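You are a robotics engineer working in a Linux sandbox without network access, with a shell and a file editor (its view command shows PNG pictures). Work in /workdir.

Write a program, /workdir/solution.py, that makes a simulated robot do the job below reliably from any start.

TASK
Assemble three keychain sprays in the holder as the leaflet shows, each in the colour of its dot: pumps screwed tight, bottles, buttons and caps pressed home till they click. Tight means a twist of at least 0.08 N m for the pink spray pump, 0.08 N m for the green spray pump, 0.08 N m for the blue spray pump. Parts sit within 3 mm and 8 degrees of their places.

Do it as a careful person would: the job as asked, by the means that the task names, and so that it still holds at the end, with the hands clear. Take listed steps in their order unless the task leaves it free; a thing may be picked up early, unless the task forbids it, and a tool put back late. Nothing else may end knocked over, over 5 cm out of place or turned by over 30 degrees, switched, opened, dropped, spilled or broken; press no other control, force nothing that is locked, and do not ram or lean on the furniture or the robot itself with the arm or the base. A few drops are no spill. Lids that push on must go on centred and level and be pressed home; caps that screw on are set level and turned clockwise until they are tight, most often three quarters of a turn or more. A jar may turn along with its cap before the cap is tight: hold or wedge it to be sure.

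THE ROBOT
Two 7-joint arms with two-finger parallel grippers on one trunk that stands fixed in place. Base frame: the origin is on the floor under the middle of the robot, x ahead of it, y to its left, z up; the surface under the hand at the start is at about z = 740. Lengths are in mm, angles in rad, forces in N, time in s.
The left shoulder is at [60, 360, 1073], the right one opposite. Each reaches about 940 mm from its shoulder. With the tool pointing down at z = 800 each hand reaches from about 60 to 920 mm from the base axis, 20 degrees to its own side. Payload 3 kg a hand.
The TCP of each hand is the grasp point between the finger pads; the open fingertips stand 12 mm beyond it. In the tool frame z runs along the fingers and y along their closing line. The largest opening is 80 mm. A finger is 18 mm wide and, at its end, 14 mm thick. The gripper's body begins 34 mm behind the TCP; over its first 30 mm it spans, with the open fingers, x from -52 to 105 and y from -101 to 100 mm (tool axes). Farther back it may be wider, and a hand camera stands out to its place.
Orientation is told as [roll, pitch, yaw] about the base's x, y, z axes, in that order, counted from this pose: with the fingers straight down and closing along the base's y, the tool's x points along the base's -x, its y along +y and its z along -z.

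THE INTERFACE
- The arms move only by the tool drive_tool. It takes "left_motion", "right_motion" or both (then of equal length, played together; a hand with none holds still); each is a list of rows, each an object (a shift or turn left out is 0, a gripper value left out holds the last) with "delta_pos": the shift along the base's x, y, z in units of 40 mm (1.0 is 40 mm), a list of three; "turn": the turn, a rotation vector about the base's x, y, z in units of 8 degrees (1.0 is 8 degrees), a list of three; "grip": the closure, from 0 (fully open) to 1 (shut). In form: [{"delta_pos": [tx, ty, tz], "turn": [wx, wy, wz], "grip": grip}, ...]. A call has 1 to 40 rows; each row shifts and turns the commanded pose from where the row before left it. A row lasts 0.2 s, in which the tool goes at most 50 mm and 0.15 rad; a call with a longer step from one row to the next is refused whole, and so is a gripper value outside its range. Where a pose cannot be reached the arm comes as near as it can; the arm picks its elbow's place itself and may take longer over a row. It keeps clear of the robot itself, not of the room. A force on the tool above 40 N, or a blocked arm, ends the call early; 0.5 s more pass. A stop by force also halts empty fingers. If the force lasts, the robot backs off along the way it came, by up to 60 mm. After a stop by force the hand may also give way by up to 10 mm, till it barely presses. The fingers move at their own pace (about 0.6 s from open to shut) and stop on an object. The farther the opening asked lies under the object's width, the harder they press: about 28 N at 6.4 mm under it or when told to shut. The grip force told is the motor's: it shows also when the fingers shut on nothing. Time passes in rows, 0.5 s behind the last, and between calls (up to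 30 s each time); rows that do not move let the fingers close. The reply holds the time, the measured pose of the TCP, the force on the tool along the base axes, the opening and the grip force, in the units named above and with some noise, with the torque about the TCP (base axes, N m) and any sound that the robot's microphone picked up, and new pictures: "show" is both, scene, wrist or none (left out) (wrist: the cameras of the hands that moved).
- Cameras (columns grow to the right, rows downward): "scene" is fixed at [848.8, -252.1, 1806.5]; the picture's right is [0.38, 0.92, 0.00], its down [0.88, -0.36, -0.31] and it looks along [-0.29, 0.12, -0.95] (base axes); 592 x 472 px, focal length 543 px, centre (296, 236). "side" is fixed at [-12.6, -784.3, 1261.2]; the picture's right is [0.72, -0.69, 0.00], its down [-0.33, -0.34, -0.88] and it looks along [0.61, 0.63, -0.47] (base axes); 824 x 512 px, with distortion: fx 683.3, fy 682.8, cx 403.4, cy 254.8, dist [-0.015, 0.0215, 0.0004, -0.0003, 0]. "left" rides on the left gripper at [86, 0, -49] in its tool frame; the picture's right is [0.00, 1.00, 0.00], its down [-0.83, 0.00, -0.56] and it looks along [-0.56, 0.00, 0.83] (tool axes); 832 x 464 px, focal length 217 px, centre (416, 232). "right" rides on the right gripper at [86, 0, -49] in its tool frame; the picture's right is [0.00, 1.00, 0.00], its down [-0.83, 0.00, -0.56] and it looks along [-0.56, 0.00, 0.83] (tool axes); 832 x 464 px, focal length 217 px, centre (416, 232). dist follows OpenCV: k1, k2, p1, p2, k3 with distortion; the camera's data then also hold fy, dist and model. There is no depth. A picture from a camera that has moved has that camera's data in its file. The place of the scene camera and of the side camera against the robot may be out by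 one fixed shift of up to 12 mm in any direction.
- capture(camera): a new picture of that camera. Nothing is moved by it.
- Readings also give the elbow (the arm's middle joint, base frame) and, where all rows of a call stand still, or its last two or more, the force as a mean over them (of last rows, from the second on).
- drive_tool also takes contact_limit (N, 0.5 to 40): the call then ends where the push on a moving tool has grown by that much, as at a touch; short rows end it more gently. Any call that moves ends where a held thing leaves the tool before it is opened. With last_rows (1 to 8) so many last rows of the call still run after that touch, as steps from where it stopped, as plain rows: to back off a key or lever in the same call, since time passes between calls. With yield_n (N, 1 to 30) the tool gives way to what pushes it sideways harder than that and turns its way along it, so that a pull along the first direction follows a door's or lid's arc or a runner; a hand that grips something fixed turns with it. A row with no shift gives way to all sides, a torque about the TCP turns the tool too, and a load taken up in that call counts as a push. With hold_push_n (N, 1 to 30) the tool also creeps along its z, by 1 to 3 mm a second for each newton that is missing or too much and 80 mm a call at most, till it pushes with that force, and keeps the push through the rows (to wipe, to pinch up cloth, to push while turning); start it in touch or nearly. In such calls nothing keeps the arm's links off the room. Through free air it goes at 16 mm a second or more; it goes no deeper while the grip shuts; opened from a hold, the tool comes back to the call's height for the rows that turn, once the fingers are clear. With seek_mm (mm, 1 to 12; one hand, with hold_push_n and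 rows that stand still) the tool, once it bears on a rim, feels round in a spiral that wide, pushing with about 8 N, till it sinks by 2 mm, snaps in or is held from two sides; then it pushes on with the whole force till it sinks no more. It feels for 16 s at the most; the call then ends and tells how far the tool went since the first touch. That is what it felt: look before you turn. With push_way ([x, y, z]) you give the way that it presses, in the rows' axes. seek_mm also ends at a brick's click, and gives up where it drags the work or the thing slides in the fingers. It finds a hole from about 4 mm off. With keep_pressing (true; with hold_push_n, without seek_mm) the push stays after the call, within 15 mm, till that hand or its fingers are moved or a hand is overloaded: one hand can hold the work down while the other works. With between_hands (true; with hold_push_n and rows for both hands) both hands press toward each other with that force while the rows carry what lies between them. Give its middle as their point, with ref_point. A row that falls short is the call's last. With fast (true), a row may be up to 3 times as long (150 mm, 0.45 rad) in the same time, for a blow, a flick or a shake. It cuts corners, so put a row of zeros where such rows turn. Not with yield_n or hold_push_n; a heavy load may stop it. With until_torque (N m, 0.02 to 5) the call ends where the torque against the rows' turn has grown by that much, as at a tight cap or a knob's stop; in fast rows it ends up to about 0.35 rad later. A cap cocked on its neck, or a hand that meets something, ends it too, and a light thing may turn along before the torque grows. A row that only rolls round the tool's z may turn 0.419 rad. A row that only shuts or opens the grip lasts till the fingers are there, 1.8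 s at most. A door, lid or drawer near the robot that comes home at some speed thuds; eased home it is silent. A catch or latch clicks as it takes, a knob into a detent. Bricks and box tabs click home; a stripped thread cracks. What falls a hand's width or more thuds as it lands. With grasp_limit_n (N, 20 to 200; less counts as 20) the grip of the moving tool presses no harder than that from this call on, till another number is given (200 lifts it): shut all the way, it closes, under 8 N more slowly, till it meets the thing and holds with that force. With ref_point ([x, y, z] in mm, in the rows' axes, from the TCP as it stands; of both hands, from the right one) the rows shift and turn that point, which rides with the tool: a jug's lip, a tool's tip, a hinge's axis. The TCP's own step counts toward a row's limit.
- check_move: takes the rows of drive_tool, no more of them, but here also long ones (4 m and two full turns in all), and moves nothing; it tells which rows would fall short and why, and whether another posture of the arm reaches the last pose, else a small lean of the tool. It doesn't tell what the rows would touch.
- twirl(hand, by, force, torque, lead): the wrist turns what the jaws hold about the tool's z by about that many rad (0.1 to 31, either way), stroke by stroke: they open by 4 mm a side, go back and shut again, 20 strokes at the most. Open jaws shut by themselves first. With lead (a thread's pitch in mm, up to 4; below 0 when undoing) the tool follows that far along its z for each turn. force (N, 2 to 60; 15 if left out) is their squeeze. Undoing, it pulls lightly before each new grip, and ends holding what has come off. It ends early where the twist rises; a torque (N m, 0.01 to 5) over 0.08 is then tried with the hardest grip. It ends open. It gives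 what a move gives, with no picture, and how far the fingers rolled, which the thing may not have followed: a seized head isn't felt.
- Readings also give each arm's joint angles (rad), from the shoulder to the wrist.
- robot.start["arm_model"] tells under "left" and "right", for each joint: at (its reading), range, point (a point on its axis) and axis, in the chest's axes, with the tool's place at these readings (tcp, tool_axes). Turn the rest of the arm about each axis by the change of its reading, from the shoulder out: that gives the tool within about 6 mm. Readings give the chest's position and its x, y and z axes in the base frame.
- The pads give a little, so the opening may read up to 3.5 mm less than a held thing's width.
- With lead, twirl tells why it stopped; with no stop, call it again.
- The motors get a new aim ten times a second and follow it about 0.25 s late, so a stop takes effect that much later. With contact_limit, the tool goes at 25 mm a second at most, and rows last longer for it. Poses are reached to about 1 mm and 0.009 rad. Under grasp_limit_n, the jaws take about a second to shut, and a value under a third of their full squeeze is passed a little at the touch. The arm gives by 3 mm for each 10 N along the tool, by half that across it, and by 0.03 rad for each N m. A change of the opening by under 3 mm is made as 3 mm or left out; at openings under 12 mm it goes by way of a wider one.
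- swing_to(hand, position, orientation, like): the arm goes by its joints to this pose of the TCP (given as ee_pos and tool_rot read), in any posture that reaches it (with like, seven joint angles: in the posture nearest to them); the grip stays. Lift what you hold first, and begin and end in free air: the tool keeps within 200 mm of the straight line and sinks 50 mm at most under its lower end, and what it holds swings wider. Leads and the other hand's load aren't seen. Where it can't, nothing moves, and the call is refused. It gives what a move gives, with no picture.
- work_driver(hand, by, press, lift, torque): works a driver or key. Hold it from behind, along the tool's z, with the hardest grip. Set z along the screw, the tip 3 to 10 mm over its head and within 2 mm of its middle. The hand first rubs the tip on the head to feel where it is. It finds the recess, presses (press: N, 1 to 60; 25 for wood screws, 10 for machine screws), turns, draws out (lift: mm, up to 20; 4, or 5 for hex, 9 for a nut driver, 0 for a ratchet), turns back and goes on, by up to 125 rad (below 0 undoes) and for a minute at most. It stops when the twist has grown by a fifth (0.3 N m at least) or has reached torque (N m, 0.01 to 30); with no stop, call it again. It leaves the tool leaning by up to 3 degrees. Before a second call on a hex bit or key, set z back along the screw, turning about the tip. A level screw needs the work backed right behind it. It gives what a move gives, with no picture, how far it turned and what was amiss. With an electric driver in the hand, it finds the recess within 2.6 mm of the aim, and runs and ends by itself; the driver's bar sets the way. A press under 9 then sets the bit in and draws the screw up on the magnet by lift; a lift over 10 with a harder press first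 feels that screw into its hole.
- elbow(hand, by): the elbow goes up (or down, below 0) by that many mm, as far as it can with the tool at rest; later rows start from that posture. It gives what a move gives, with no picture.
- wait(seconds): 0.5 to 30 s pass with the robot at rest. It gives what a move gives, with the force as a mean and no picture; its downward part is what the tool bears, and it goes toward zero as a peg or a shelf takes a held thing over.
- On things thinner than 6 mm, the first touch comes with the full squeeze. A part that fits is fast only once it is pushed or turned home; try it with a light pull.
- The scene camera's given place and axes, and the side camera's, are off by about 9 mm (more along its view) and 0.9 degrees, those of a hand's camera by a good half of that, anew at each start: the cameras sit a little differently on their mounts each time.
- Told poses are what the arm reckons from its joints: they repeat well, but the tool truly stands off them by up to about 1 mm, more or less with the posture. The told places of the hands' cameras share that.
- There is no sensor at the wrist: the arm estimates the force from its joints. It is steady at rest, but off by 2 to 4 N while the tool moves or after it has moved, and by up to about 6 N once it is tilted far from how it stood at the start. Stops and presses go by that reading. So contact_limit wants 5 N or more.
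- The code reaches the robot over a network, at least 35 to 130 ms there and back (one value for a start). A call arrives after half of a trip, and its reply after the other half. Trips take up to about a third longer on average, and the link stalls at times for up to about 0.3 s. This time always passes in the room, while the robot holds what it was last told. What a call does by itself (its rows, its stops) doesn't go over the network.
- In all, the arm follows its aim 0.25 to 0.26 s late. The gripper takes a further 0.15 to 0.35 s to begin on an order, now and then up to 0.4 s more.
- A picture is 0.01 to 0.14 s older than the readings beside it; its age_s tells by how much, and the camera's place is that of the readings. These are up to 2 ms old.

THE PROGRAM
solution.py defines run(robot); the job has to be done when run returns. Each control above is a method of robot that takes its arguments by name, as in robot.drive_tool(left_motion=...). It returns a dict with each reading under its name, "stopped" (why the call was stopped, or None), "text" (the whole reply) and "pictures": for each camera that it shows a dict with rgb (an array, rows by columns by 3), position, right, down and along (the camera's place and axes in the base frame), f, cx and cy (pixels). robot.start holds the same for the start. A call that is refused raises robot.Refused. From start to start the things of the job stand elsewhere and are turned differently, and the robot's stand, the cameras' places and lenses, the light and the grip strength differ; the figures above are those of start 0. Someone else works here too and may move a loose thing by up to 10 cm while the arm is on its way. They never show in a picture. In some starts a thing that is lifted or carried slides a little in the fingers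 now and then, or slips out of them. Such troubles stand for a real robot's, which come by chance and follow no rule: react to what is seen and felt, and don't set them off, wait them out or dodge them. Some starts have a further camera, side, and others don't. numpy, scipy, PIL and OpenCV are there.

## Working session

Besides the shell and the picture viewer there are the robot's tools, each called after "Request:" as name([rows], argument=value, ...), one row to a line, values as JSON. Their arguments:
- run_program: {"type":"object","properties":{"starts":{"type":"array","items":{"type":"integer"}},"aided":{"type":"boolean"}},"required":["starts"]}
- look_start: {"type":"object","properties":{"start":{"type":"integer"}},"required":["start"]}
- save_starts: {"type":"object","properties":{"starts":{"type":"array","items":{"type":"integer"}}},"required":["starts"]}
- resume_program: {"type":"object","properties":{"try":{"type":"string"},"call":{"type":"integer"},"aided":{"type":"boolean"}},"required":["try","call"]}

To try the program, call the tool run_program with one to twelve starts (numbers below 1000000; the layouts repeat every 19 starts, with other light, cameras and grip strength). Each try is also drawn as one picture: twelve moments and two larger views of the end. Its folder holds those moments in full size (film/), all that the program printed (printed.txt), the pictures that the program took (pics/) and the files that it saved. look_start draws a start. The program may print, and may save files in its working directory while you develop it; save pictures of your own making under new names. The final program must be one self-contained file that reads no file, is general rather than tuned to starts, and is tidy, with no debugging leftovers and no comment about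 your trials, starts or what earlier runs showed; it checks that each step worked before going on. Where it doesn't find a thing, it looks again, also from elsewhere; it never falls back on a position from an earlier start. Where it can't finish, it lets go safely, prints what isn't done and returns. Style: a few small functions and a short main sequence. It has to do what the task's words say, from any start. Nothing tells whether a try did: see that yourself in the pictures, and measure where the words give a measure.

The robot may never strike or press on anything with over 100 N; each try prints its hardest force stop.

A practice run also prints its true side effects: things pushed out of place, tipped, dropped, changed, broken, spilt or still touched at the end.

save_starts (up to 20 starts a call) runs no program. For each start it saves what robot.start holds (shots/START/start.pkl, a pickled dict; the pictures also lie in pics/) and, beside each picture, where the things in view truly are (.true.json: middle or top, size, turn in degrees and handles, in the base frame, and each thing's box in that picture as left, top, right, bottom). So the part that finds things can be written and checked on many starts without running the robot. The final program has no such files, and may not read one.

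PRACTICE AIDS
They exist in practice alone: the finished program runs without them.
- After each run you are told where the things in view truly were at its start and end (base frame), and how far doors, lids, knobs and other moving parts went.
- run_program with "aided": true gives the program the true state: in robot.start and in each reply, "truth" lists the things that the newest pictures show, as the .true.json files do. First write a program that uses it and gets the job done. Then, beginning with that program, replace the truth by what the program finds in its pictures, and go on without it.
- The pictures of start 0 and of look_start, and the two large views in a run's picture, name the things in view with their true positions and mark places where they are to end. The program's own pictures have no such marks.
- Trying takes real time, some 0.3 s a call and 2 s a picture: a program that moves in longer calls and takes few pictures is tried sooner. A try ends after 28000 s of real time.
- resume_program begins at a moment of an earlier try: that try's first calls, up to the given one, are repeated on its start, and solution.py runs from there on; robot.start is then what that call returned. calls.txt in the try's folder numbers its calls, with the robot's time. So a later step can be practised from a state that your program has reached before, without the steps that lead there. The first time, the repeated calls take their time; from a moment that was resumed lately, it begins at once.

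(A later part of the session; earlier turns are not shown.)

```bash
cd /workdir; cat src/g_look.py src/f_grasp.py
```

```text
# ------------------------------------------------------------------ looking closely

def resting(kind, T):
    """The pose, turned about the part's middle, in which it would lie still on a level surface."""
    ways = [spin(z=round(heading(T[2]) / 90) * 90 if kind.square else heading(T[2]))[:3, 0]] * (kind is not COLLAR)
    ways += [(0, 0, 1)] * (kind is not PUMP) + [(0, 0, -1)] * (kind not in (PUMP, BOTTLE))
    up = T[:3, :3] @ max(ways, key=T[2, :3].dot)
    axis = np.cross(up, (0, 0, 1))
    return pose(T[:3, 3], axis / (norm(axis) + 1e-9) * angle(up, (0, 0, 1))) @ shift(*-T[:3, 3]) @ T


def settle(bench, part, views):
    """Fit the part to the views as lying flat on the mat or the table, where it nearly does."""
    kind = part.kind
    if not kind.square and abs(part.pose[2, 2]) < 0.8:
        part.pose = part.pose @ spin(z=heading(part.pose[2]))
    level = resting(kind, part.pose)
    if norm(turn_between(part.pose, level)) < min(12, 4 + 50 / kind.solids[0].half[2]):
        bottom = apply(level, corners(kind.solids[0]))[:, 2].min()
        drop = min([bottom - s.pose[2, 3] - s.half[2] for s in bench.floor], key=abs)
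        part.pose = shift(z=-drop * (drop < 3)) @ level
        fit(part, views, bench.round(part), slack=(9, 9, 0.01 if drop < 3 else 9, 0.01, 0.01, 9), reaches=(4, 3))


def viewpoints(arm, part, views):
    """Poses of the tool from which its camera has a close view of the part that is unlike those taken; best first."""
    middle = part.pose[:3, 3]
    points, blockers = apply(part.pose, corners(part.kind.solids[0])[::3]), [s for _, s in arm.bench.round(part)]
    options = []
    for yaw, height, back in product(range(0, 360, 20), (40, 70, 100, 135), (0, 45, -45)):
        tool = shift(*middle) @ spin(z=yaw) @ shift(-back, 0, height + part.kind.width / 2) @ DOWN
        way = (tool @ arm.mount)[:3, 3] - middle
        alike = sum(np.exp(-(angle(way, view.eye - middle) / 50) ** 2) for view in views)
        hidden = in_the_way(points, middle + way, blockers).any(0).mean()
        options.append((norm(way) / 50 + 3 * alike + 4 * hidden + arm.bother(tool) + (back < 0), tool))
    return [tool for _, tool in sorted(options, key=first)]


def side_views(arm):
    """A picture by the other arm of the held part, from the side on which a swivel in the fingers shows; or none."""
    other, lower_end, views = arm.bench.other(arm), apply(arm.tool @ inv(arm.hold), (0, 0, -20)), []
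    yaws = [heading(arm.tool[:3, 1]) + side + aside for aside in (25, -25, 0) for side in (0, 180)]
    tools = [pose(lower_end, (0, 0, yaw)) @ shift(-back, 0, height) @ spin(y=-lean) @ DOWN
             for back, height, lean in ((170, 45, 25), (200, 70, 25), (250, 70, 0)) for yaw in yaws]
    with suppress(NoWay):
        views.append(view_from(other, sorted(tools, key=lambda tool: other.side * (lower_end - tool[:3, 3])[1] > 20)))
    other.park()
    return views


def is_there(bench, part, views):
    """Whether the part's colour shows where the views see the inside of its main piece."""
    points, blockers = apply(part.pose, 0.75 * corners(part.kind.solids[0])), [s for _, s in bench.round(part)]
    labels = np.concatenate([view.labels_at(view.project(points))[view.sees(points, blockers)] for view in views])
    return len(labels) < 10 or np.mean(labels == COLOURS.index(part.colour)) > 0.55


def clings(arm, part):
    """Whether a seated bottle fails to show midway between the open fingers."""
    found = Part(part.kind, part.colour, part.pose)
    share = fit(found, [arm.look()], arm.bench.round(part), slack=(1, 1, 0.5, 3, 3, 1))
    return share < 0.3 or abs(apply(inv(arm.tool) @ found.pose, part.kind.solids[1].pose[:3, 3])[1]) > 3.5


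def aligned(bench, part, view):
    """The part's pose, shifted across a view till it matches that one picture."""
    others, part, view = bench.round(part), Part(part.kind, part.colour, part.pose), copy(view)
    view.hand = []
    fit(part, [view], others, slack=(1, 1, 0.1, 0.1, 0.1, 0.1), axes=view.camera[:3, :3], reaches=(3, 3))
    return part.pose


def hollow(bench, part, views):
    """How sure the views are (-1 to 1) that a cup's open end is where its pose has it, and not at its other end."""
    end, hole, lip = part.kind.mouth
    ring = spin(z=np.arange(0, 360, 30))[:, :3, 0]
    ring /= np.abs(ring).max(1, keepdims=True) ** (0.8 * part.kind.square)
    total = weight = 0
    for view, sign in product(views, (1, -1)):
        T = aligned(bench, part, view)
        points = apply(T, np.array([ring * r + (0, 0, sign * end) for r in (lip, hole, 0.65 * hole, 0.3 * hole)]))
        facing = np.cos(np.radians(angle(view.eye - points[0].mean(0), sign * end * T[:3, 2])))
        if facing > 0.4 and view.sees(points.reshape(-1, 3), [s for _, s in bench.round(part)]).all():
            light = np.log(view.sample(view.project(points)).mean(-1) + 8)
            darker = (np.quantile(light[0], 0.3) - np.quantile(light[1:], 0.12)) / 0.13
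            uneven = np.ptp(np.quantile(light[1:], (0.1, 0.9))) / 0.065     # a cap is too clear to be dark inside
            total += sign * facing * np.clip((uneven if part.kind is CAP else darker) - 1, -1, 1)
            weight += facing
    return total / (weight + 0.5)


def nozzle(bench, part, view):
    """How far from its x a button's pale nozzle shows in a view, and how well the view faces it (0 if hidden)."""
    T = aligned(bench, part, view)
    turns = heading(apply(inv(T), view.eye)) + np.arange(-70, 71, 2)
    rich = view.richness(apply(T @ spin(z=turns), [(6.7, 0, z) for z in np.arange(-5, 3.5, 0.75)]), part.colour)
    rich = ndimage.uniform_filter(np.clip(rich / np.quantile(rich, 0.7), 0, 1), 3)
    paler = rich[:, 1:-6] - rich[:, 6:-1]
    paler = paler[:, np.argmax(np.maximum(paler - 0.5 * paler.max(), 0).sum(0))]
    spots = ndimage.label(paler > 0.5 * paler.max())[0]
    spot = spots == spots[np.argmax(paler)]
    turn = np.average(turns[spot], weights=np.clip(paler[spot] / paler.max() - 0.5, 1e-9, 0.25))
    return turn, (paler.max() > 0.5 and not spot[[0, -1]].any()) * np.cos(np.radians(turn - turns.mean()))


def key_ring(part, view):
    """How far from its x a collar's tab and bright wire ring show in a view."""
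    turns, rim = np.arange(-180, 180), spin(z=np.arange(-140, 141, 10))[:, :3, 0]

    def colours(points):
        return view.sample(view.project(apply(part.pose @ spin(z=turns), points)))

    rings = []
    for sag in range(-4, 5):
        inner, wire, outer = [np.log(colours(rim * radius + (28, 0, sag)).min(-1) + 8) for radius in (8, 10, 12)]
        rings.append(np.clip(np.minimum(wire - inner, wire - outer) / 0.25, -0.3, 1).mean(1))
    strips = np.array([colours([(x, y, 2) for x in (14, 16, 18)]).mean(1) @ TINTS[part.colour]
                       for y in (-4.5, -1.5, 1.5, 4.5)])
    tab = (strips[1:3].min(0) - strips[[0, 3]].mean(0)) / max(strips.max(), 1)
    return turns[np.argmax(np.max(rings, axis=0) + 0.7 * tab)]


def locate(bench, part, views):
    """Fit the part to close views, and tell whether it is there."""
    middle, starts = part.pose[:3, 3], [part.pose]
    if part.kind in (BUTTON, CAP):
        starts += [shift(*middle)] + [pose(middle, (0, 0, yaw)) @ spin(y=90) for yaw in range(0, 180, 30)]
    share, part.pose = max([match(part, T, views, bench.round(part)) for T in starts], key=first)
    settle(bench, part, views)
    return share > 0.4 and is_there(bench, part, views)


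def orient(arm, part, views):
    """Settle which end of a cup is its top, and where an upright button's nozzle points; tell whether that is sure.

    A standing cap is taken to be the right way up; if it is not, that is felt when it is fitted.
    """
    bench = arm.bench
    while part.kind.mouth:
        sure = part.pose[2, 2] if part.kind is CAP and abs(part.pose[2, 2]) > 0.7 else hollow(bench, part, views)
        part.pose = part.pose @ spin(x=180 * (sure < 0))
        if abs(sure) > 0.4:
            if part.kind is not BUTTON or part.pose[2, 2] < 0.7:
                break
            turn, seen = max((nozzle(bench, part, view) for view in views), key=itemgetter(1))
            if seen:
                part.pose = part.pose @ spin(z=turn)
                break
        if len(views) == 7:
            return part.kind is CAP
        views.append(view_from(arm, viewpoints(arm, part, views)))
        if not locate(bench, part, views):
            raise Trouble(f'the {part} has been moved')
    return True


def inspect(arm, part):
    """Measure from close by how the part lies, following it if it has been moved, and return the views."""
    bench = arm.bench
    bench.other(arm).park()
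    for _ in range(2):
        views = []
        for _ in range(2):
            views.append(view_from(arm, viewpoints(arm, part, views)))
        if locate(bench, part, views):
            return views
        part.pose = None
        search(bench, views)
        if part.pose is None:
            break
    raise Trouble(f'the {part} is not where it was')


def along_tube(T, axis, view):
    """A pump's pose, swivelled about an axis till its tube lies where a view shows it."""
    middle = T[:3, 3]
    poses = pose(middle, np.outer(np.arange(-15, 15.5, 0.5), axis)) @ shift(*-middle) @ T
    scores = tube_scores([(view, [], [])], middle, poses[:, :3, 2])
    return poses[int(np.median(np.flatnonzero(scores > 0.85 * scores.max())))] if scores.max() > 0.3 else T


def measure_hold(arm, views):
    """Measure how the part sits in the fingers, in which it may have slid or swivelled; tell how far it has moved."""
    kind, tool, others, results = arm.part.kind, arm.tool, arm.bench.round(arm.part), []
    for view in views:
        view.hand = view.hand + moved(tool, fingers(arm.width))
    ray = apply(inv(tool), views[0].eye) - inv(arm.hold)[:3, 3]
    axes = (tool @ spin(y=np.degrees(np.arctan2(ray[0], ray[2]))))[:3, :3]
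    for swivel, sunk in product((0, 12, -12, 24, -24), (0, 6)):
        held = Part(kind, arm.part.colour, tool @ shift(z=sunk) @ spin(y=swivel) @ inv(arm.hold))
        share = fit(held, views, others, (4, 0.8, 4 if views[1:] else 0.6, 0.2, 2, 0.2), axes, (9, 7, 5, 3, 3))
        results.append((share - abs(swivel) / 120 - sunk / 60, held.pose))
    share, held.pose = max(results, key=first)
    if share < 0.2:
        raise Trouble(f'the {held} does not show in the hand')
    if kind is PUMP and arm.width > 2 * TUBE:
        for axis, view in zip(tool[:3, :2].T, views):
            held.pose = along_tube(held.pose, axis, view)
    if kind is COLLAR:
        held.pose = by_tab(held, views, 55)     # the tab cannot get past the fingers
        fit(held, views, others, (0.5, 0.5, 0.5, 0.2, 0.2, 9), tool[:3, :3], (4, 3))
    points = hull(*kind.solids)
    slide = norm(apply(held.pose, points) - apply(tool @ inv(arm.hold), points), axis=1).max()
    if slide > 3 or views[1:]:
        arm.hold = inv(held.pose) @ tool
    return slide


# ------------------------------------------------------------------ choosing a grasp

# The use is to 'fit' the part, to 'pass' it to the other hand, or only to 'move' it to where it can be taken better.
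# reach is the open tool's pose in the part's frame, and hold the same once the fingers have shut.
Grasp = namedtuple('Grasp', 'cost use reach hold opening')
APPROACH = 45
WRIST, ARM_LENGTH = (0, 0, -207), 795       # in the tool's frame, and how far from the shoulder it can get


def from_top(tips, roll):
    return spin(z=roll) @ shift(z=tips + 12) @ DOWN


def rolls(kind):
    return range(0, 360, 90 if kind.square else 10)


@cache
def square_grasps(kind):
    """The grasps that hold a part squarely: from its top to fit it, and from its side or foot to pass it on."""
    found = [(0.4 * higher + kind.faces_dot * min(abs(roll - 180) / 25, 2.5), 'fit',
              from_top(kind.tips + higher, roll), kind.width)
             for roll in rolls(kind) for higher in (0, 2 if kind is COLLAR else 4)]
    for roll, lean, (depth, cost) in product(rolls(kind), range(75, 181, 15), ((9, 0), (7, 0.2), (5, 0.6))):
        hold = spin(z=roll) @ spin(y=-lean) @ DOWN @ shift(z=depth - 12)
        top = apply(hold, [(-9, 0, 12), (9, 0, 12)])[:, 2].max()
        for lower in {PUMP: (0, 15), COLLAR: ()}.get(kind, [0]):
            found.append((2 + cost + abs(lean - 90) / 60 + lower / 15, 'pass', shift(z=kind.split - lower - top) @ hold,
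                          TUBE if kind is PUMP else kind.width))
    return [Grasp(cost + tight, use, hold, hold, max(width + spare, 13))
            for cost, use, hold, width in found for spare, tight in ((14, 0), (8, 1))]


def handles(kind):
    """Where a part can be pinched at all: a cost, a frame whose y is the closing line, and whether it may roll."""
    half = kind.solids[0].half
    spots = [(abs(share), share * half[2]) for share in (-0.6, 0, 0.6)]
    spots += {PUMP: [(0.5, -28), (1, -40), (1.5, -52), (2, -64)], BOTTLE: [(1, 44)]}.get(kind, [])
    found = [(cost, shift(z=z) @ spin(z=roll), not kind.square)
             for cost, z in spots for roll in rolls(kind)[::1 if kind.square else 3]]
    if kind not in (BOTTLE, COLLAR):
        points = [(7, 0, 3)] if kind is PUMP else [(0, 0, 0), (half[0] - 4, 0, 0)]
        found += [(1 + point[0] / half[0], spin(z=roll) @ shift(*point) @ spin(x=side), False)
                  for point in points for roll in range(0, 360, 30) for side in (90, -90)]
    return map(np.array, zip(*found))


def crowding(bench, part, tools, openings):
    """A cost, for many poses of the hand, of leaning and of coming near things; high if it touches or is too far."""
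    tips = ROUGH_FINGERS + np.sign(ROUGH_FINGERS) * (0, 0.5, 0) * np.reshape(openings, (-1, 1, 1))
    hand = np.concatenate([apply(tools, ROUGH_PALM), apply(tools, tips)], 1)
    gap, over = gap_to(hand, bench.things(part), 12), gap_to(hand, bench.floor, 2)
    stretch = norm(apply(tools, [WRIST]) - [arm.joints.points[0] for arm in bench.arms], axis=2).min(1) - ARM_LENGTH
    faults = np.clip([3 - gap, 2 - 2 * gap, 1.3 - over, 40 * (tools[:, 2, 2] + 0.6), stretch / 8], 0, None).sum(0)
    return 5 * (1 + tools[:, 2, 2]) + 5 * np.exp(-np.maximum(gap, 0) / 4) + 3 * faults


def square_options(bench, part):
    grasps = [grasp for grasp in square_grasps(part.kind) if part.pose[2, :3] @ grasp.reach[:3, 2] < -0.6]
    if not grasps:
        return []
    costs, _, reaches, _, openings = map(np.array, zip(*grasps))
    costs += crowding(bench, part, part.pose @ reaches, openings)
    return [grasp._replace(cost=cost) for cost, grasp in zip(costs, grasps) if cost < 7]


def loose_options(bench, part):
    """Search for grasps of a part in a tight corner; the fingers may meet it askew and draw it in as they shut."""
    base, frames, rolling = handles(part.kind)
    own, random = skin(part.kind.solids, part.kind.width / 7), np.random.default_rng(bench.surveys)
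    low, high = np.array([(-20, -1000, -6, 2.5, -40, -33), (20, 1000, 6, 9, 40, 33)])

    def build(i, x):
        roll, lean, aside, depth, skew, offset = x.T
        hold = frames[i] @ spin(z=roll * rolling[i]) @ spin(y=lean) @ DOWN @ shift(aside, 0, depth - 12)
        return hold @ spin(z=skew) @ shift(y=offset), hold

    def rate(i, x):
        reach, hold = build(i, x)
        between = apply(inv(reach), own)
        swept = (np.abs(between[..., 0]) < 11) & (between[..., 2] < 14)
        opening = np.maximum(2 * (np.abs(between[..., 1]) * swept).max(1) + 9, 13)
        sunk = -gap_to(apply(part.pose @ reach @ inv(hold), own[::7]), bench.floor + bench.things(part), 0)
        cost = (base[i] + (x[:, 2] / 6) ** 2 + ((9 - x[:, 3]) / 5) ** 2 + np.abs(x[:, 4]) / 15 + np.abs(x[:, 5]) / 12
                + 3 * np.clip([sunk - 4, opening - 79], 0, None).sum(0))
        return cost + crowding(bench, part, part.pose @ reach, opening), opening

    i, x = random.integers(len(frames), size=20000), random.uniform(low, high, (20000, 6))
    x[:, 4:] *= random.random((len(x), 2)) < 0.6
    down = np.flatnonzero((part.pose @ build(i, x)[0])[:, 2, 2] < -0.65)[:2000]
    costs = rate(i[down], x[down])[0]
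    keep = np.argsort(costs)[:200]
    i, x, costs = i[down][keep], x[down][keep], costs[keep]
    for scale in np.geomspace(1.5, 0.25, 50):
        step = random.normal(size=x.shape) * (7, 7, 3, 2, 10, 8) * scale * (random.random(x.shape) < 0.5)
        tried = np.clip(x + step, low, high)
        new = rate(i, tried)[0]
        x[new < costs], costs = tried[new < costs], np.minimum(new, costs)
    return [Grasp(cost, 'move', reach, hold, opening)
            for cost, reach, hold, opening in zip(costs, *build(i, x), rate(i, x)[1]) if cost < 14 and opening <= 80]


@cache
def hand_skin(opening):
    return np.concatenate([skin(fingers(opening), 4), PALM_SKIN])


def room(tools, opening, solids, within=15):
    """The least gap between the solids and the hand in these poses."""
    return gap_to(apply(np.array(tools), hand_skin(round(opening))), solids, within).min()


def can_reach(arm, part, tool, opening, back=APPROACH):
    """Whether the hand can come along its fingers to a pose by the part."""
    way, solids = tool @ shift(z=-np.linspace(0, back, 6)), arm.bench.things(part)
    return (room(way[:1], opening, arm.bench.floor, 1) > 0.7 and room(way, opening, solids, 2) > 1.4 and
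            room(way[-1:], opening, solids, 7) > 6.5 and arm.reaches(way[0]) and arm.reaches(way[-1]))


def way_out(arm, part, tool, grasp):
    """The poses by which a part is taken into the open: straight back, or sideways from under something."""
    solids, load = arm.bench.things(part), skin(moved(inv(grasp.hold), part.kind.solids), 4)
    width = min(grasp.opening, part.kind.width)
    for back, far, turn in product((14, 35, 85), (0, 35, 70), range(0, 360, 45)):
        start = tool @ shift(z=-back)
        aside = shift(*spin(z=turn)[:3, 0] * far) @ start
        way = np.array([start + (aside - start) * share for share in (0.25, 0.5, 0.75)] +
                       list(shift(z=np.arange(0, 76, 15)) @ aside))
        if (far or not turn) and gap_to(apply(way, load), solids, 2).min() > 1.5 and room(way, width, solids, 2) > 1.5:
            if arm.reaches(aside) and arm.reaches(shift(z=50) @ aside):
                return [start] + [aside] * (far > 0) + [shift(z=50) @ aside]


def best_seat(arm, part, hold):
    """The part's pose on its seat, turned as suits the hand best; or None."""
    seats = arm.bench.seat(part) @ spin(z=np.arange(0, 1 if part.kind.faces_dot else 360, 90))
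    opening = part.kind.width + 12
    costs = crowding(arm.bench, part, seats @ hold, opening) + [arm.bother(seat @ hold) for seat in seats]
    return next((seat for seat in seats[np.argsort(costs)] if can_reach(arm, part, seat @ hold, opening, 70)), None)


def meeting(giver, part, hold):
    """Where the hands pass a part over the mat, both leaning alike: the giver's pose and the taker's hold; or None."""
    bench, kind = giver.bench, part.kind
    taker, solids = bench.other(giver), bench.floor + bench.things(part)
    lean = spin(x=taker.side * min(angle(hold[:3, 2], (0, 0, -1)) / 2, 86)) @ spin(z=taker.side * 90) @ DOWN
    roll = min(rolls(kind), key=lambda roll: (lean @ inv(hold) @ from_top(0, roll))[0, 0])
    giving = moved(hold, PALM + fingers(TUBE if kind is PUMP else kind.width))
    takes = from_top(np.arange(max(kind.tips, kind.split + 1.5), kind.solids[0].half[2] - 3, 0.5)[:24], roll)
    take = next((take for take in takes if room([take], kind.width + 10, giving, 2) > 1.3), None)
    if take is None:
        return None
    for z, x, y in product((100, 130, 160, 200), (-80, -120, -30), (0, -80, 80)):
        give = shift(bench.origin[0, 3] + x, y, HOLDER_TOP + z) @ lean
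        where = give @ inv(hold)
        poses = where @ take, give, where @ take @ shift(z=-APPROACH), give @ shift(z=-APPROACH)
        if room(poses, kind.width + 10, solids) > 12 and gap_to(skin(moved(where, kind.solids), 6), solids) > 15:
            if taker.reaches(poses[0]) and giver.reaches(give) and taker.reaches(poses[2]):
                return give, take


def workable(arm, part, grasp):
    """Whether the arm can take the part so, bring it out, and do with it what the grasp is for."""
    tool = part.pose @ grasp.reach
    if (room([grasp.reach], grasp.opening, part.kind.solids, 1) < 0.5 or not can_reach(arm, part, tool, grasp.opening)
            or not way_out(arm, part, tool, grasp)):
        return False
    if grasp.use == 'pass':
        place = meeting(arm, part, grasp.hold)
        return place is not None and best_seat(arm.bench.other(arm), part, place[1]) is not None
    return grasp.use == 'move' or best_seat(arm, part, grasp.hold) is not None


def plans(bench, part, grasps):
    """The arms and grasps, out of some, that would do for the part as it lies; best first."""
    options = [(grasp.cost + handicap + arm.bother(part.pose @ grasp.reach), arm, grasp)
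               for arm, handicap in zip(bench.nearest_arms(part), (0, 1.5)) for grasp in grasps
               if norm(part.pose[:3, 3] - arm.joints.points[0]) < 940]
    return ((arm, grasp) for _, arm, grasp in sorted(options, key=first)[:120] if workable(arm, part, grasp))
```

```bash
cd /workdir; cat offl.py; cat cl.py; cat t77.py; cat src/d_parts.py
```

```text
import pickle,glob,sys,time,numpy as np,cv2,json
from mont import mont
np.set_printoptions(precision=2,suppress=True,linewidth=200)
SRC=''.join(open(f).read() for f in sorted(glob.glob('/workdir/src/*.py')))
open('/tmp/core.py','w').write(SRC)
exec(compile(SRC,'/tmp/core.py','exec'))
def load(d):
    out=[]
    with open(d+'/calls.pkl','rb') as f:
        while True:
            try: n,kw,r=pickle.load(f)
            except Exception: break
            out.append((n,kw,r))
    return out
def dec(p): return {**p,'rgb':cv2.imdecode(p['rgb'],1)} if p['rgb'].ndim<3 else p
class Fake:
    """kinematic stand-in"""
    class Refused(Exception): pass
    def __init__(s,start): s.start=start; s.st={**start,'text':''}; s.t=0; s.log=[]
    def swing_to(s,hand,position,orientation,like):
        dq=np.abs(np.array(like)-s.st[hand+'_joint angles']).max(); s.t+=dq/.65+.7
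        s.log.append((hand,np.round(position),np.round(like,2),round(dq,2),s.st[('left' if hand=='right' else 'right')+'_joint angles']))
        s.st.update({hand+'_ee_pos':position,hand+'_tool_rot':orientation,hand+'_joint angles':like,'stopped':None}); return dict(s.st)
    def capture(s,camera): return {'pictures':s.start['pictures']}
def truth_of(C):
    T={}
    for n,kw,r in C:
        for t in r.get('truth',[]): T[t['name']]=t
    return T
def survey_of(d):
    """bench with holder, and uncalibrated views per arm"""
    C=load(d); st=dict(C[0][2]); st['pictures']={k:dec(p) for k,p in st['pictures'].items()}
    f=Fake(st); b=Bench(f); find_holder(b); V={'left':[],'right':[]}
    for n,kw,r in C:
        if n=='capture':
            f.capture=lambda camera,r=r:{'pictures':{camera:dec(r['pictures'][camera])}}
            a=b.arms[kw['camera']=='right']; V[a.name].append(a.look())
            if len(V['right'])==6: break
    T=truth_of(C[:28]); H=np.array(T['blue key ring collar']['centre'])+[98,-275,5]
    return b,V,T,H
TN={'bumper':'bottle bumper','bottle':'mini bottle','collar':'key ring collar','pump':'spray pump','button':'spray button','cap':'dust cap'}
TC={'bumper':[0,0,0],'bottle':[0,0,9.5],'collar':[12.5,0,0],'pump':[0,0,-25],'button':[0,0,0],'cap':[0,0,0]}
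def calibrated(d):
    b,V,T,H=survey_of(d)
    measure_holder(b,[V['left'],V['right']])
    return b,V['left']+V['right'],T,H
def report(p,T):
    if p.pose is None: return f'{p} MISSING'
    t=T.get(p.colour+' '+TN[p.kind.name]); c=apply(p.pose,TC[p.kind.name]); tilt=angle(p.pose[:3,2],(0,0,1))
    e=c-t['centre'] if t else c
    return f'{str(p):13s} sh {getattr(p,"share",0):.2f} riv {getattr(p,"rival",0):.2f} flip {getattr(p,"flip",0):.2f} err {e.round(1)} tilt {tilt:.0f}/{t["tilt"] if t else "?"}'
def draw(v,solids,im=None,k=1,col=(0,255,255)):
    if im is None: im=cv2.resize(v.rgb[...,::-1],None,fx=k,fy=k,interpolation=cv2.INTER_CUBIC)
    for s in solids:
        X=corners(s)
        if apply(inv(v.camera),X)[:,2].min()<5: continue
        h=cv2.convexHull(np.float32((v.project(X)+.5)*k-.5)); cv2.polylines(im,[np.int32(np.clip(h,-9000,9000)*16)],True,col,1,cv2.LINE_AA,4)
    return im
def crop(v,X,r,k,solids=(),sol2=()):
    u,w=v.project(X); import copy
    c=copy.copy(v); c.centre=v.centre-[int(u)-r,int(w)-r]
    c.rgb=cv2.warpAffine(v.rgb,np.float32([[1,0,r-int(u)],[0,1,r-int(w)]]),(2*r,2*r))
    return draw(c,sol2,draw(c,solids,k=k),k,(0,0,255))
class Run:
    def __init__(s,d):
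        s.d=d=d if d.startswith('runs') else 'runs/'+d; s.C=load(d); s.L={}
        with open(d+'/looks.pkl','rb') as f:
            while True:
                try: l=pickle.load(f)
                except Exception: break
                s.L[l['n']]=l
    def view(s,n):
        l=s.L[n]; v=View(dec(s.C[n][2]['pictures'][l['arm']]),l['white']); v.camera,v.tool=l['camera'],l['tool']
        v.hand=moved(v.tool,PALM[:1]+fingers(l['width'])); return v
    def bench(s,n):
        l=s.L[n]; st=dict(s.C[0][2]); st['pictures']={k:dec(p) for k,p in st['pictures'].items()}
        for c in s.C[:n]: st.update({k:v for k,v in c[2].items() if k!='pictures'})
        b=Bench(Fake(dict(s.C[0][2],pictures=st['pictures']))); b.readings.update(st); b.robot.st.update(st); b.set_origin(l.get('origin',l['holder'])); b.set_holder(l['holder']); b.dots=l['dots']; b.P={str(p):p for p in b.parts}
        for p in b.parts: p.pose,p.fitted=l['poses'][str(p)]
        for a in b.arms:
            m=[x for x in s.L.values() if x['arm']==a.name and x['white'] is not None]
            if m: a.fix,a.bias,a.white=m[0]['fix'],m[0]['bias'],m[0]['white']
            a.part=b.P.get(l['holds'][a.name][0]); a.hold=l['holds'][a.name][1]
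        return b
    def truth(s,n,name):
        c,k=name.split(); return s.L[n]['truth'].get(c+' '+TN[k])
    def find(s,tag,part=''): return [n for n,l in s.L.items() if tag in l['tags'] and part in l['part']]
def grid(ims,cols,path='/tmp/v.png'):
    h=max(i.shape[0] for i in ims); w=max(i.shape[1] for i in ims); G=np.zeros((h*-(-len(ims)//cols),w*cols,3),np.uint8)
    for k,i in enumerate(ims): G[k//cols*h:k//cols*h+i.shape[0],k%cols*w:k%cols*w+i.shape[1]]=i
    cv2.imwrite(path,G)
def outl(v,part,r,k,labels=False):
    X=part.pose[:3,3]; im=crop(v,X,r,k); u,w=np.int_(v.project(X)); o=np.array([u-r,w-r])
    if labels:
        lab=cv2.warpAffine(np.uint8(v.labels==COLOURS.index(part.colour)),np.float32([[1,0,-o[0]],[0,1,-o[1]]]),(2*r,2*r))
        cs,_=cv2.findContours(cv2.resize(lab,None,fx=k,fy=k,interpolation=cv2.INTER_NEAREST),cv2.RETR_LIST,cv2.CHAIN_APPROX_NONE); cv2.drawContours(im,cs,-1,(255,255,255),1)
    _,px,_=outline(v,[apply(part.pose,sh) for sh in part.kind.shapes])
    for p in px: cv2.circle(im,tuple(np.int_((p-o+.5)*k-.5)),1,(0,255,255),-1)
    return im
from offl import *
C=load('runs/'+sys.argv[1])
for i in range(int(sys.argv[2]),int(sys.argv[3])+1):
    n,kw,r=C[i]
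    h=kw.get('hand') or kw.get('camera') or ('left' if 'left_motion' in kw else 'right')
    if n=='capture': print(i,'capture',h); continue
    s=f"{i} {n[:5]} {h[0]}"
    if n=='swing_to': s+=f" to {np.round(kw['position'])} {np.degrees(kw['orientation']).round()}"
    elif n=='drive_tool':
        m=kw[h+'_motion']; s+=f" {len(m)}r "+(f"grip {80*(1-m[0]['grip']):.0f}" if 'grip' in m[0] else str((np.array(m[0].get('delta_pos',(0,0,0)))*40*len(m)).round(1)))+' '+' '.join(f'{k[:7]}={v}' for k,v in kw.items() if 'motion' not in k and k!='push_way')
    if 'refused' in r: print(s,'REF'); continue
    s+=f" -> {np.round(r[h+'_ee_pos'],1)} {np.degrees(r[h+'_tool_rot']).round()} F{np.round(r[h+'_contact_force'])} w{r[h+'_grip_width']:.1f}"
    if len(sys.argv)>4:
        t=[t for t in r.get('truth',[]) if all(w in t['name'] for w in sys.argv[4].split())]
        if t: s+=f" T{np.int_(t[0]['centre'])} t{t[0].get('tilt')} y{t[0].get('yaw')}"
    s+=' STOP'*bool(r['stopped'])+' '.join(l for l in r['text'].split('\n') if 'heard' in l)
    print(' '.join(s.split()).replace('. ',' ').replace('.]',']').replace('[ ','['))
from offl import *
def show(run,a,b):
    R=Run(run); print('==',run)
    for l in open(R.d+'/events.txt'):
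        if l[:4].strip().isdigit() and a-3<=int(l.split()[0])<=b: print('  ',l.rstrip()[:150])
    T={}
    for n in range(b+1):
        name,kw,r=R.C[n]
        for t in r.get('truth',[]): T[t['name']]=t
        if n>=a and 'left_ee_pos' in r:
            h=R.L[a]['arm']; t=T.get(R.L[a]['part'].split()[0]+' bottle bumper')
            print(n,name,{k:v for k,v in kw.items() if 'motion' not in k and k not in('position','orientation','like')},np.round(r[h+'_ee_pos'],1),np.round(np.degrees(r[h+'_tool_rot']),1),r[h+'_contact_force'],'|',t['centre'],t['yaw'],t['tilt'])
    l=R.L[a]; print('seat',apply(l['holder'],(0,l['dots'][l['part'].split()[0]][1],2)),heading(l['holder'][:3,0]),'bias',l['bias'][:3,3])
for x in sys.argv[1:]:
    r,a,b=x.split(':'); show(r,int(a),int(b))

# ------------------------------------------------------------------ finding the parts

CELL = 3.5


class Part:
    def __init__(self, kind, colour, where=None):
        self.kind, self.colour, self.pose = kind, colour, where
        self.fast = False       # it has clicked, or has been screwed tight
        self.fitted = False
        self.chances = 2        # to move it out of a tight corner before its turn

    def __str__(self):
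        return f'{self.colour} {self.kind.name}'

    def solids(self):
        return [] if self.pose is None else moved(self.pose, self.kind.solids)


def outline(view, shapes):
    """Points on the outline of the shapes in a view, their pixels and the outline's normals there."""
    hulls, found = [], []
    for points in shapes:
        pixels = view.project(points)
        order = cv2.convexHull(np.float32(pixels), returnPoints=False)[:, 0]
        ring = np.c_[points, pixels][np.r_[order, order[0]]]
        edges = np.diff(ring, axis=0)
        lengths = norm(edges[:, 3:], axis=1) + 1e-9
        normals = edges[:, [4, 3]] * (1, -1) / lengths[:, None]
        ends = np.cumsum(lengths)
        count = int(np.clip(ends[-1] / 2, 8, 90))
        along = (np.arange(count) + 0.5) * ends[-1] / count
        i = np.searchsorted(ends, along)
        points = ring[i + 1, :3] - edges[i, :3] * ((ends[i] - along) / lengths[i])[:, None]
        hulls.append((normals, (normals * ring[1:, 3:]).sum(1)))
        found.append(np.c_[points, view.project(points), normals[i]])
    for i, j in permutations(range(len(shapes)), 2):
        beyond = found[i][:, 3:5] + found[i][:, 5:]
        found[i] = found[i][(beyond @ hulls[j][0].T - hulls[j][1]).max(1) > 0.5]
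    return np.split(np.concatenate(found), (3, 5), axis=1)


def edge_misses(view, colour, pixels, normals, reach):
    """How far out the colour's edge lies from each outline point, if there is one, and if that can be told."""
    line = pixels[:, None] + np.linspace(-reach, reach, 13)[:, None] * normals[:, None]
    labels = view.labels_at(line)
    own = labels == COLOURS.index(colour)
    told = own[:, :3].any(1) | (labels[:, :7] < 0).all(1)
    edge = own[:, :4].any(1) & ~own[:, -2:].any(1)
    cover = own.mean(1)
    if reach < 3.5:
        tint = view.sample(line) @ TINTS[colour]
        inner, outer = tint[:, :5].max(1, keepdims=True), tint[:, -2:].mean(1, keepdims=True)
        share = np.clip(((tint - outer) / np.maximum(inner - outer, 1) - 0.15) / 0.7, 0, 1)
        share = np.maximum.accumulate(share[:, ::-1], axis=1)
        cover = np.where(edge, share.mean(1), cover)
    return (cover - 0.5) * 2 * reach * 13 / 12, edge, told


def best_views(part, views, others):
    """The nearest views of the part, each with the solids that may hide it and those of its colour in line with it."""
    middle, size = part.pose[None, :3, 3], max(norm(shape, axis=1).max() for shape in part.kind.shapes) + 8
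    solids, chosen = [s for _, s in others], []
    for view in sorted(views, key=lambda view: norm(view.eye - middle)):
        if view.inside(view.project(middle[0]), 5 - size / 2) and len(chosen) < 6:
            front = in_the_way(middle, view.eye, solids, size)[:, 0]
            line = in_the_way(2 * middle - view.eye, view.eye, solids, size)[:, 0]
            blockers = [s for s, hides in zip(solids, front) if hides]
            if view.sees(apply(part.pose, part.kind.shapes[0][::9]), blockers).mean() > 0.2:
                alike = [s for (colour, s), on in zip(others, line) if on and colour == part.colour]
                chosen.append((view, blockers, alike))
    return chosen


def outline_errors(part, view, blockers, alike, axes, reach):
    """For points on the part's outline: how they move with its pose, how far they miss the edge, and if they count."""
    points, pixels, normals = outline(view, [apply(part.pose, shape) for shape in part.kind.shapes])
    unit = max(1, part.kind.blur * view.f / norm(view.eye - part.pose[:3, 3]))
    miss, edge, told = edge_misses(view, part.colour, pixels, normals * unit, reach)
    told &= view.sees(points, blockers) & ~in_the_way(2 * points - view.eye, view.eye, alike).any(0)
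    q = apply(inv(view.camera), points)
    slope = np.c_[normals, -(normals * q[:, :2]).sum(1) / q[:, 2]] * view.f / unit / q[:, 2:] @ view.camera[:3, :3].T
    twist = np.radians(np.cross(points - part.pose[:3, 3], slope))
    if part.kind in (PUMP, BUTTON, CAP):
        twist -= np.outer(twist @ part.pose[:3, 2], part.pose[:3, 2])
    return np.c_[slope @ axes, twist @ axes, np.ones(len(q))][told], miss[told], edge[told] | (reach > 3.5)


def fit(part, views, others=(), slack=(20, 20, 20, 30, 30, 30), axes=np.eye(3), reaches=(7, 5, 3, 3)):
    """Move the part so that its outline lies on its colour's edges, and tell what share of it then does.

    slack is how far it may shift along and turn about the axes; others are (colour, solid) round it.
    """
    start, stiff, views = part.pose, 1 / np.r_[slack, 0.3], best_views(part, views, others)
    for reach in reaches:
        errors = [(np.zeros((0, 7)), [], [])] + [outline_errors(part, *view, axes, reach) for view in views]
        slopes, misses, good = map(np.concatenate, zip(*errors))
        gone, step = np.r_[(part.pose - start)[:3, 3] @ axes, turn_between(start, part.pose) @ axes, 0], np.zeros(7)
        for _ in range(4):
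            weights = 0.5 * good / (1 + ((misses - slopes @ step) / (0.7 if reach < 3.5 else reach / 2)) ** 2)
            step = np.linalg.solve(slopes.T * weights @ slopes + np.diag(stiff ** 2),
                                   slopes.T @ (weights * misses) - stiff ** 2 * gone)
        part.pose = pose(part.pose[:3, 3] + axes @ step[:3], axes @ step[3:6]) @ shift(*-part.pose[:3, 3]) @ part.pose
    return (good * np.exp(-(misses - slopes @ step) ** 2 / 2)).sum() / (len(good) + 25)


def tube_scores(views, middle, axes):
    """For each axis of a pump, how clearly a thin line shows where its tube would then be (0 to 1)."""
    points = middle - np.linspace(18, 66, 9)[:, None] * axes[:, None]
    total, count = np.zeros((2, len(axes)))
    for view, blockers, _ in views:
        across = np.cross(axes, middle - view.eye)
        across *= max(1, norm(middle - view.eye) / view.f) / norm(across, axis=1, keepdims=True)
        strip = points[:, :, None] + np.arange(-5, 6)[:, None] * across[:, None, None]
        grey = np.log(view.sample(view.project(strip)).mean(-1) + 8)
        left, right = grey[..., 3:-3] - grey[..., :-6], grey[..., 3:-3] - grey[..., 6:]
        ridge = np.maximum(np.minimum(left, right), -0.6 * np.maximum(left, right)).max(-1)
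        seen = view.sees(points.reshape(-1, 3), blockers).reshape(ridge.shape)
        total += (np.clip(ridge / 0.12, 0, 1) * seen).sum(1)
        count += seen.sum(1)
    return total / (count + 5)


def by_tab(part, views, most=180):
    """A collar's pose, turned by at most so much till its tab lies where its colour shows."""
    poses = part.pose @ spin(z=np.arange(-most, most, 5))
    tabs = apply(poses, list(product((15, 17, 19), (-2, 0, 2), [0])))
    cover = [(view.labels_at(view.project(tabs)) == COLOURS.index(part.colour)).mean(1) for view in views]
    return poses[np.argmax(np.sum(cover, axis=0))]


def variants(part, views, others):
    """The poses about the part's middle that its main piece cannot tell apart, each with what else speaks for it."""
    T, middle = part.pose, part.pose[:3, 3]
    if part.kind is PUMP and T[2, 2] < 0.9:
        poses = np.array([pose(middle, (0, 0, yaw)) @ spin(y=tilt)
                          for yaw in range(0, 360, 4) for tilt in (90, 80, 100)])
        scores = tube_scores(best_views(part, views, others), middle, poses[:, :3, 2]).reshape(-1, 3) * (1, 0.8, 0.8)
        best = scores.max(1)
        peaks = sorted(np.flatnonzero(best == ndimage.maximum_filter1d(best, 15, mode='wrap')), key=best.item)
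        return [(poses[3 * i + scores[i].argmax()], 0.4 * min(best[i], 0.8) - 0.2) for i in peaks[-3:]]
    if part.kind is COLLAR:
        return [(by_tab(part, views), 0)]
    return [(T, 0)] + [(T @ spin(x=180), 0)] * (part.kind is BOTTLE)


def match(part, guess, views, others):
    """How well the part, near a guessed pose, explains the views, and its pose then."""
    part, results = Part(part.kind, part.colour, guess), []
    if part.kind in (PUMP, COLLAR):
        fit(part, views, others, slack=(20, 20, 20, 1, 1, 1), reaches=(7, 4))
    for part.pose, bonus in variants(part, views, others):
        share = fit(part, views, others, slack=(20, 20, 20) + (2 if part.kind is PUMP else 10,) * 3)
        results.append((share + bonus, part.pose))
    return max(results, key=first)


def coloured_space(bench, views):
    """For each colour, the points over the table that show it in nearly all views that see them."""
    grid = np.mgrid[-231:225:CELL, -548:540:CELL, -25:34:CELL].reshape(3, -1).T
    points, votes, space = apply(bench.origin, grid), np.zeros((4, len(grid)), np.uint8), {}
    gaudy = moved(bench.origin, LEAFLET + CLUTTER)
    for view in views:
        votes[view.labels_at(view.project(points)), np.arange(len(grid))] += 1
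    for number, colour in enumerate(COLOURS):
        some = points[votes[number] >= min(3, len(views))]
        some = some[(distance(some, bench.furniture) > 1) & (distance(some, gaudy) > 7)]
        yes, no = np.zeros((2, len(some)))
        for view in views:
            labels, seen = view.labels_at(view.project(some)), view.sees(some, bench.screens)
            yes += seen & (labels == number)
            no += seen & (labels < 0)
        space[colour] = some[(yes >= 2) & (no <= 0.2 * yes)]
    return space


def halves(clump):
    along = (clump - clump.mean(0)) @ np.linalg.eigh(np.cov(clump.T))[1][:, -1]
    return [clump[along < 0], clump[along >= 0]] if np.ptp(along) > 40 and len(clump) < 900 else []


def clumps(points):
    """The connected groups of points, and the halves of those that may be two small parts that touch."""
    if len(points) == 0:
        return []
    cells = tuple(np.int_((points - points.min(0)) / (1.1 * CELL)).T)
    filled = np.zeros(np.max(cells, axis=1) + 1, bool)
    filled[cells] = True
    numbers = ndimage.label(filled)[0][cells]
    found = [points[numbers == n] for n in np.flatnonzero(np.bincount(numbers) >= 8)]
    return found + [half for clump in found for half in halves(clump)]


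def guesses(kind, clump):
    """The few resting poses in which the kind of part best fills a clump."""
    solids = kind.solids[:len(kind.shapes)]
    volume = sum(2 * s.half[2] * (4 * s.half[0] * s.half[1] - 0.86 * s.radius ** 2) for s in solids) / CELL ** 3
    if not 0.25 < len(clump) / volume < 8:
        return []
    thin = max(1, len(clump) // 300)
    points, ranked = clump[::thin], []
    for tilt in (90,) if kind is PUMP else (0, 90):
        tries = []
        for yaw in range(0, 180 if tilt else 90 if kind.square else 1, 15):
            T = pose(points.mean(0), (0, 0, yaw)) @ spin(y=tilt)
            for reach in (8, 4, 1):
                inside = distance(points, moved(T, solids)) < reach
                T[:3, 3] = points[inside].mean(0) if inside.any() else T[:3, 3]
            common = min(inside.sum() * thin, volume)
            tries.append((common / (len(clump) + volume - common), T))
        ranked.append(max(tries, key=first))
    best = max(ranked, key=first)[0]
    return [T for overlap, T in ranked if overlap > max(0.2, 0.7 * best)]


def search(bench, views):
    """Give each part that has no pose the clump of its colour which it explains best."""
    for colour, space in coloured_space(bench, views).items():
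        kin, tried = [part for part in bench.parts if part.colour == colour], {}
        while True:
            space = space[distance(space, [s for part in kin for s in part.solids()]) > 4]
            options = []
            for part, clump in product([part for part in kin if part.pose is None], clumps(space)):
                key = str(part), clump.tobytes()
                if key not in tried:
                    tried[key] = [match(part, T, views, bench.round(part)) for T in guesses(part.kind, clump)]
                options += [(share, T, part) for share, T in tried[key]]
            share, T, part = max(options, key=first, default=(0, None, None))
            if share < 0.33:
                break
            part.pose = T
```

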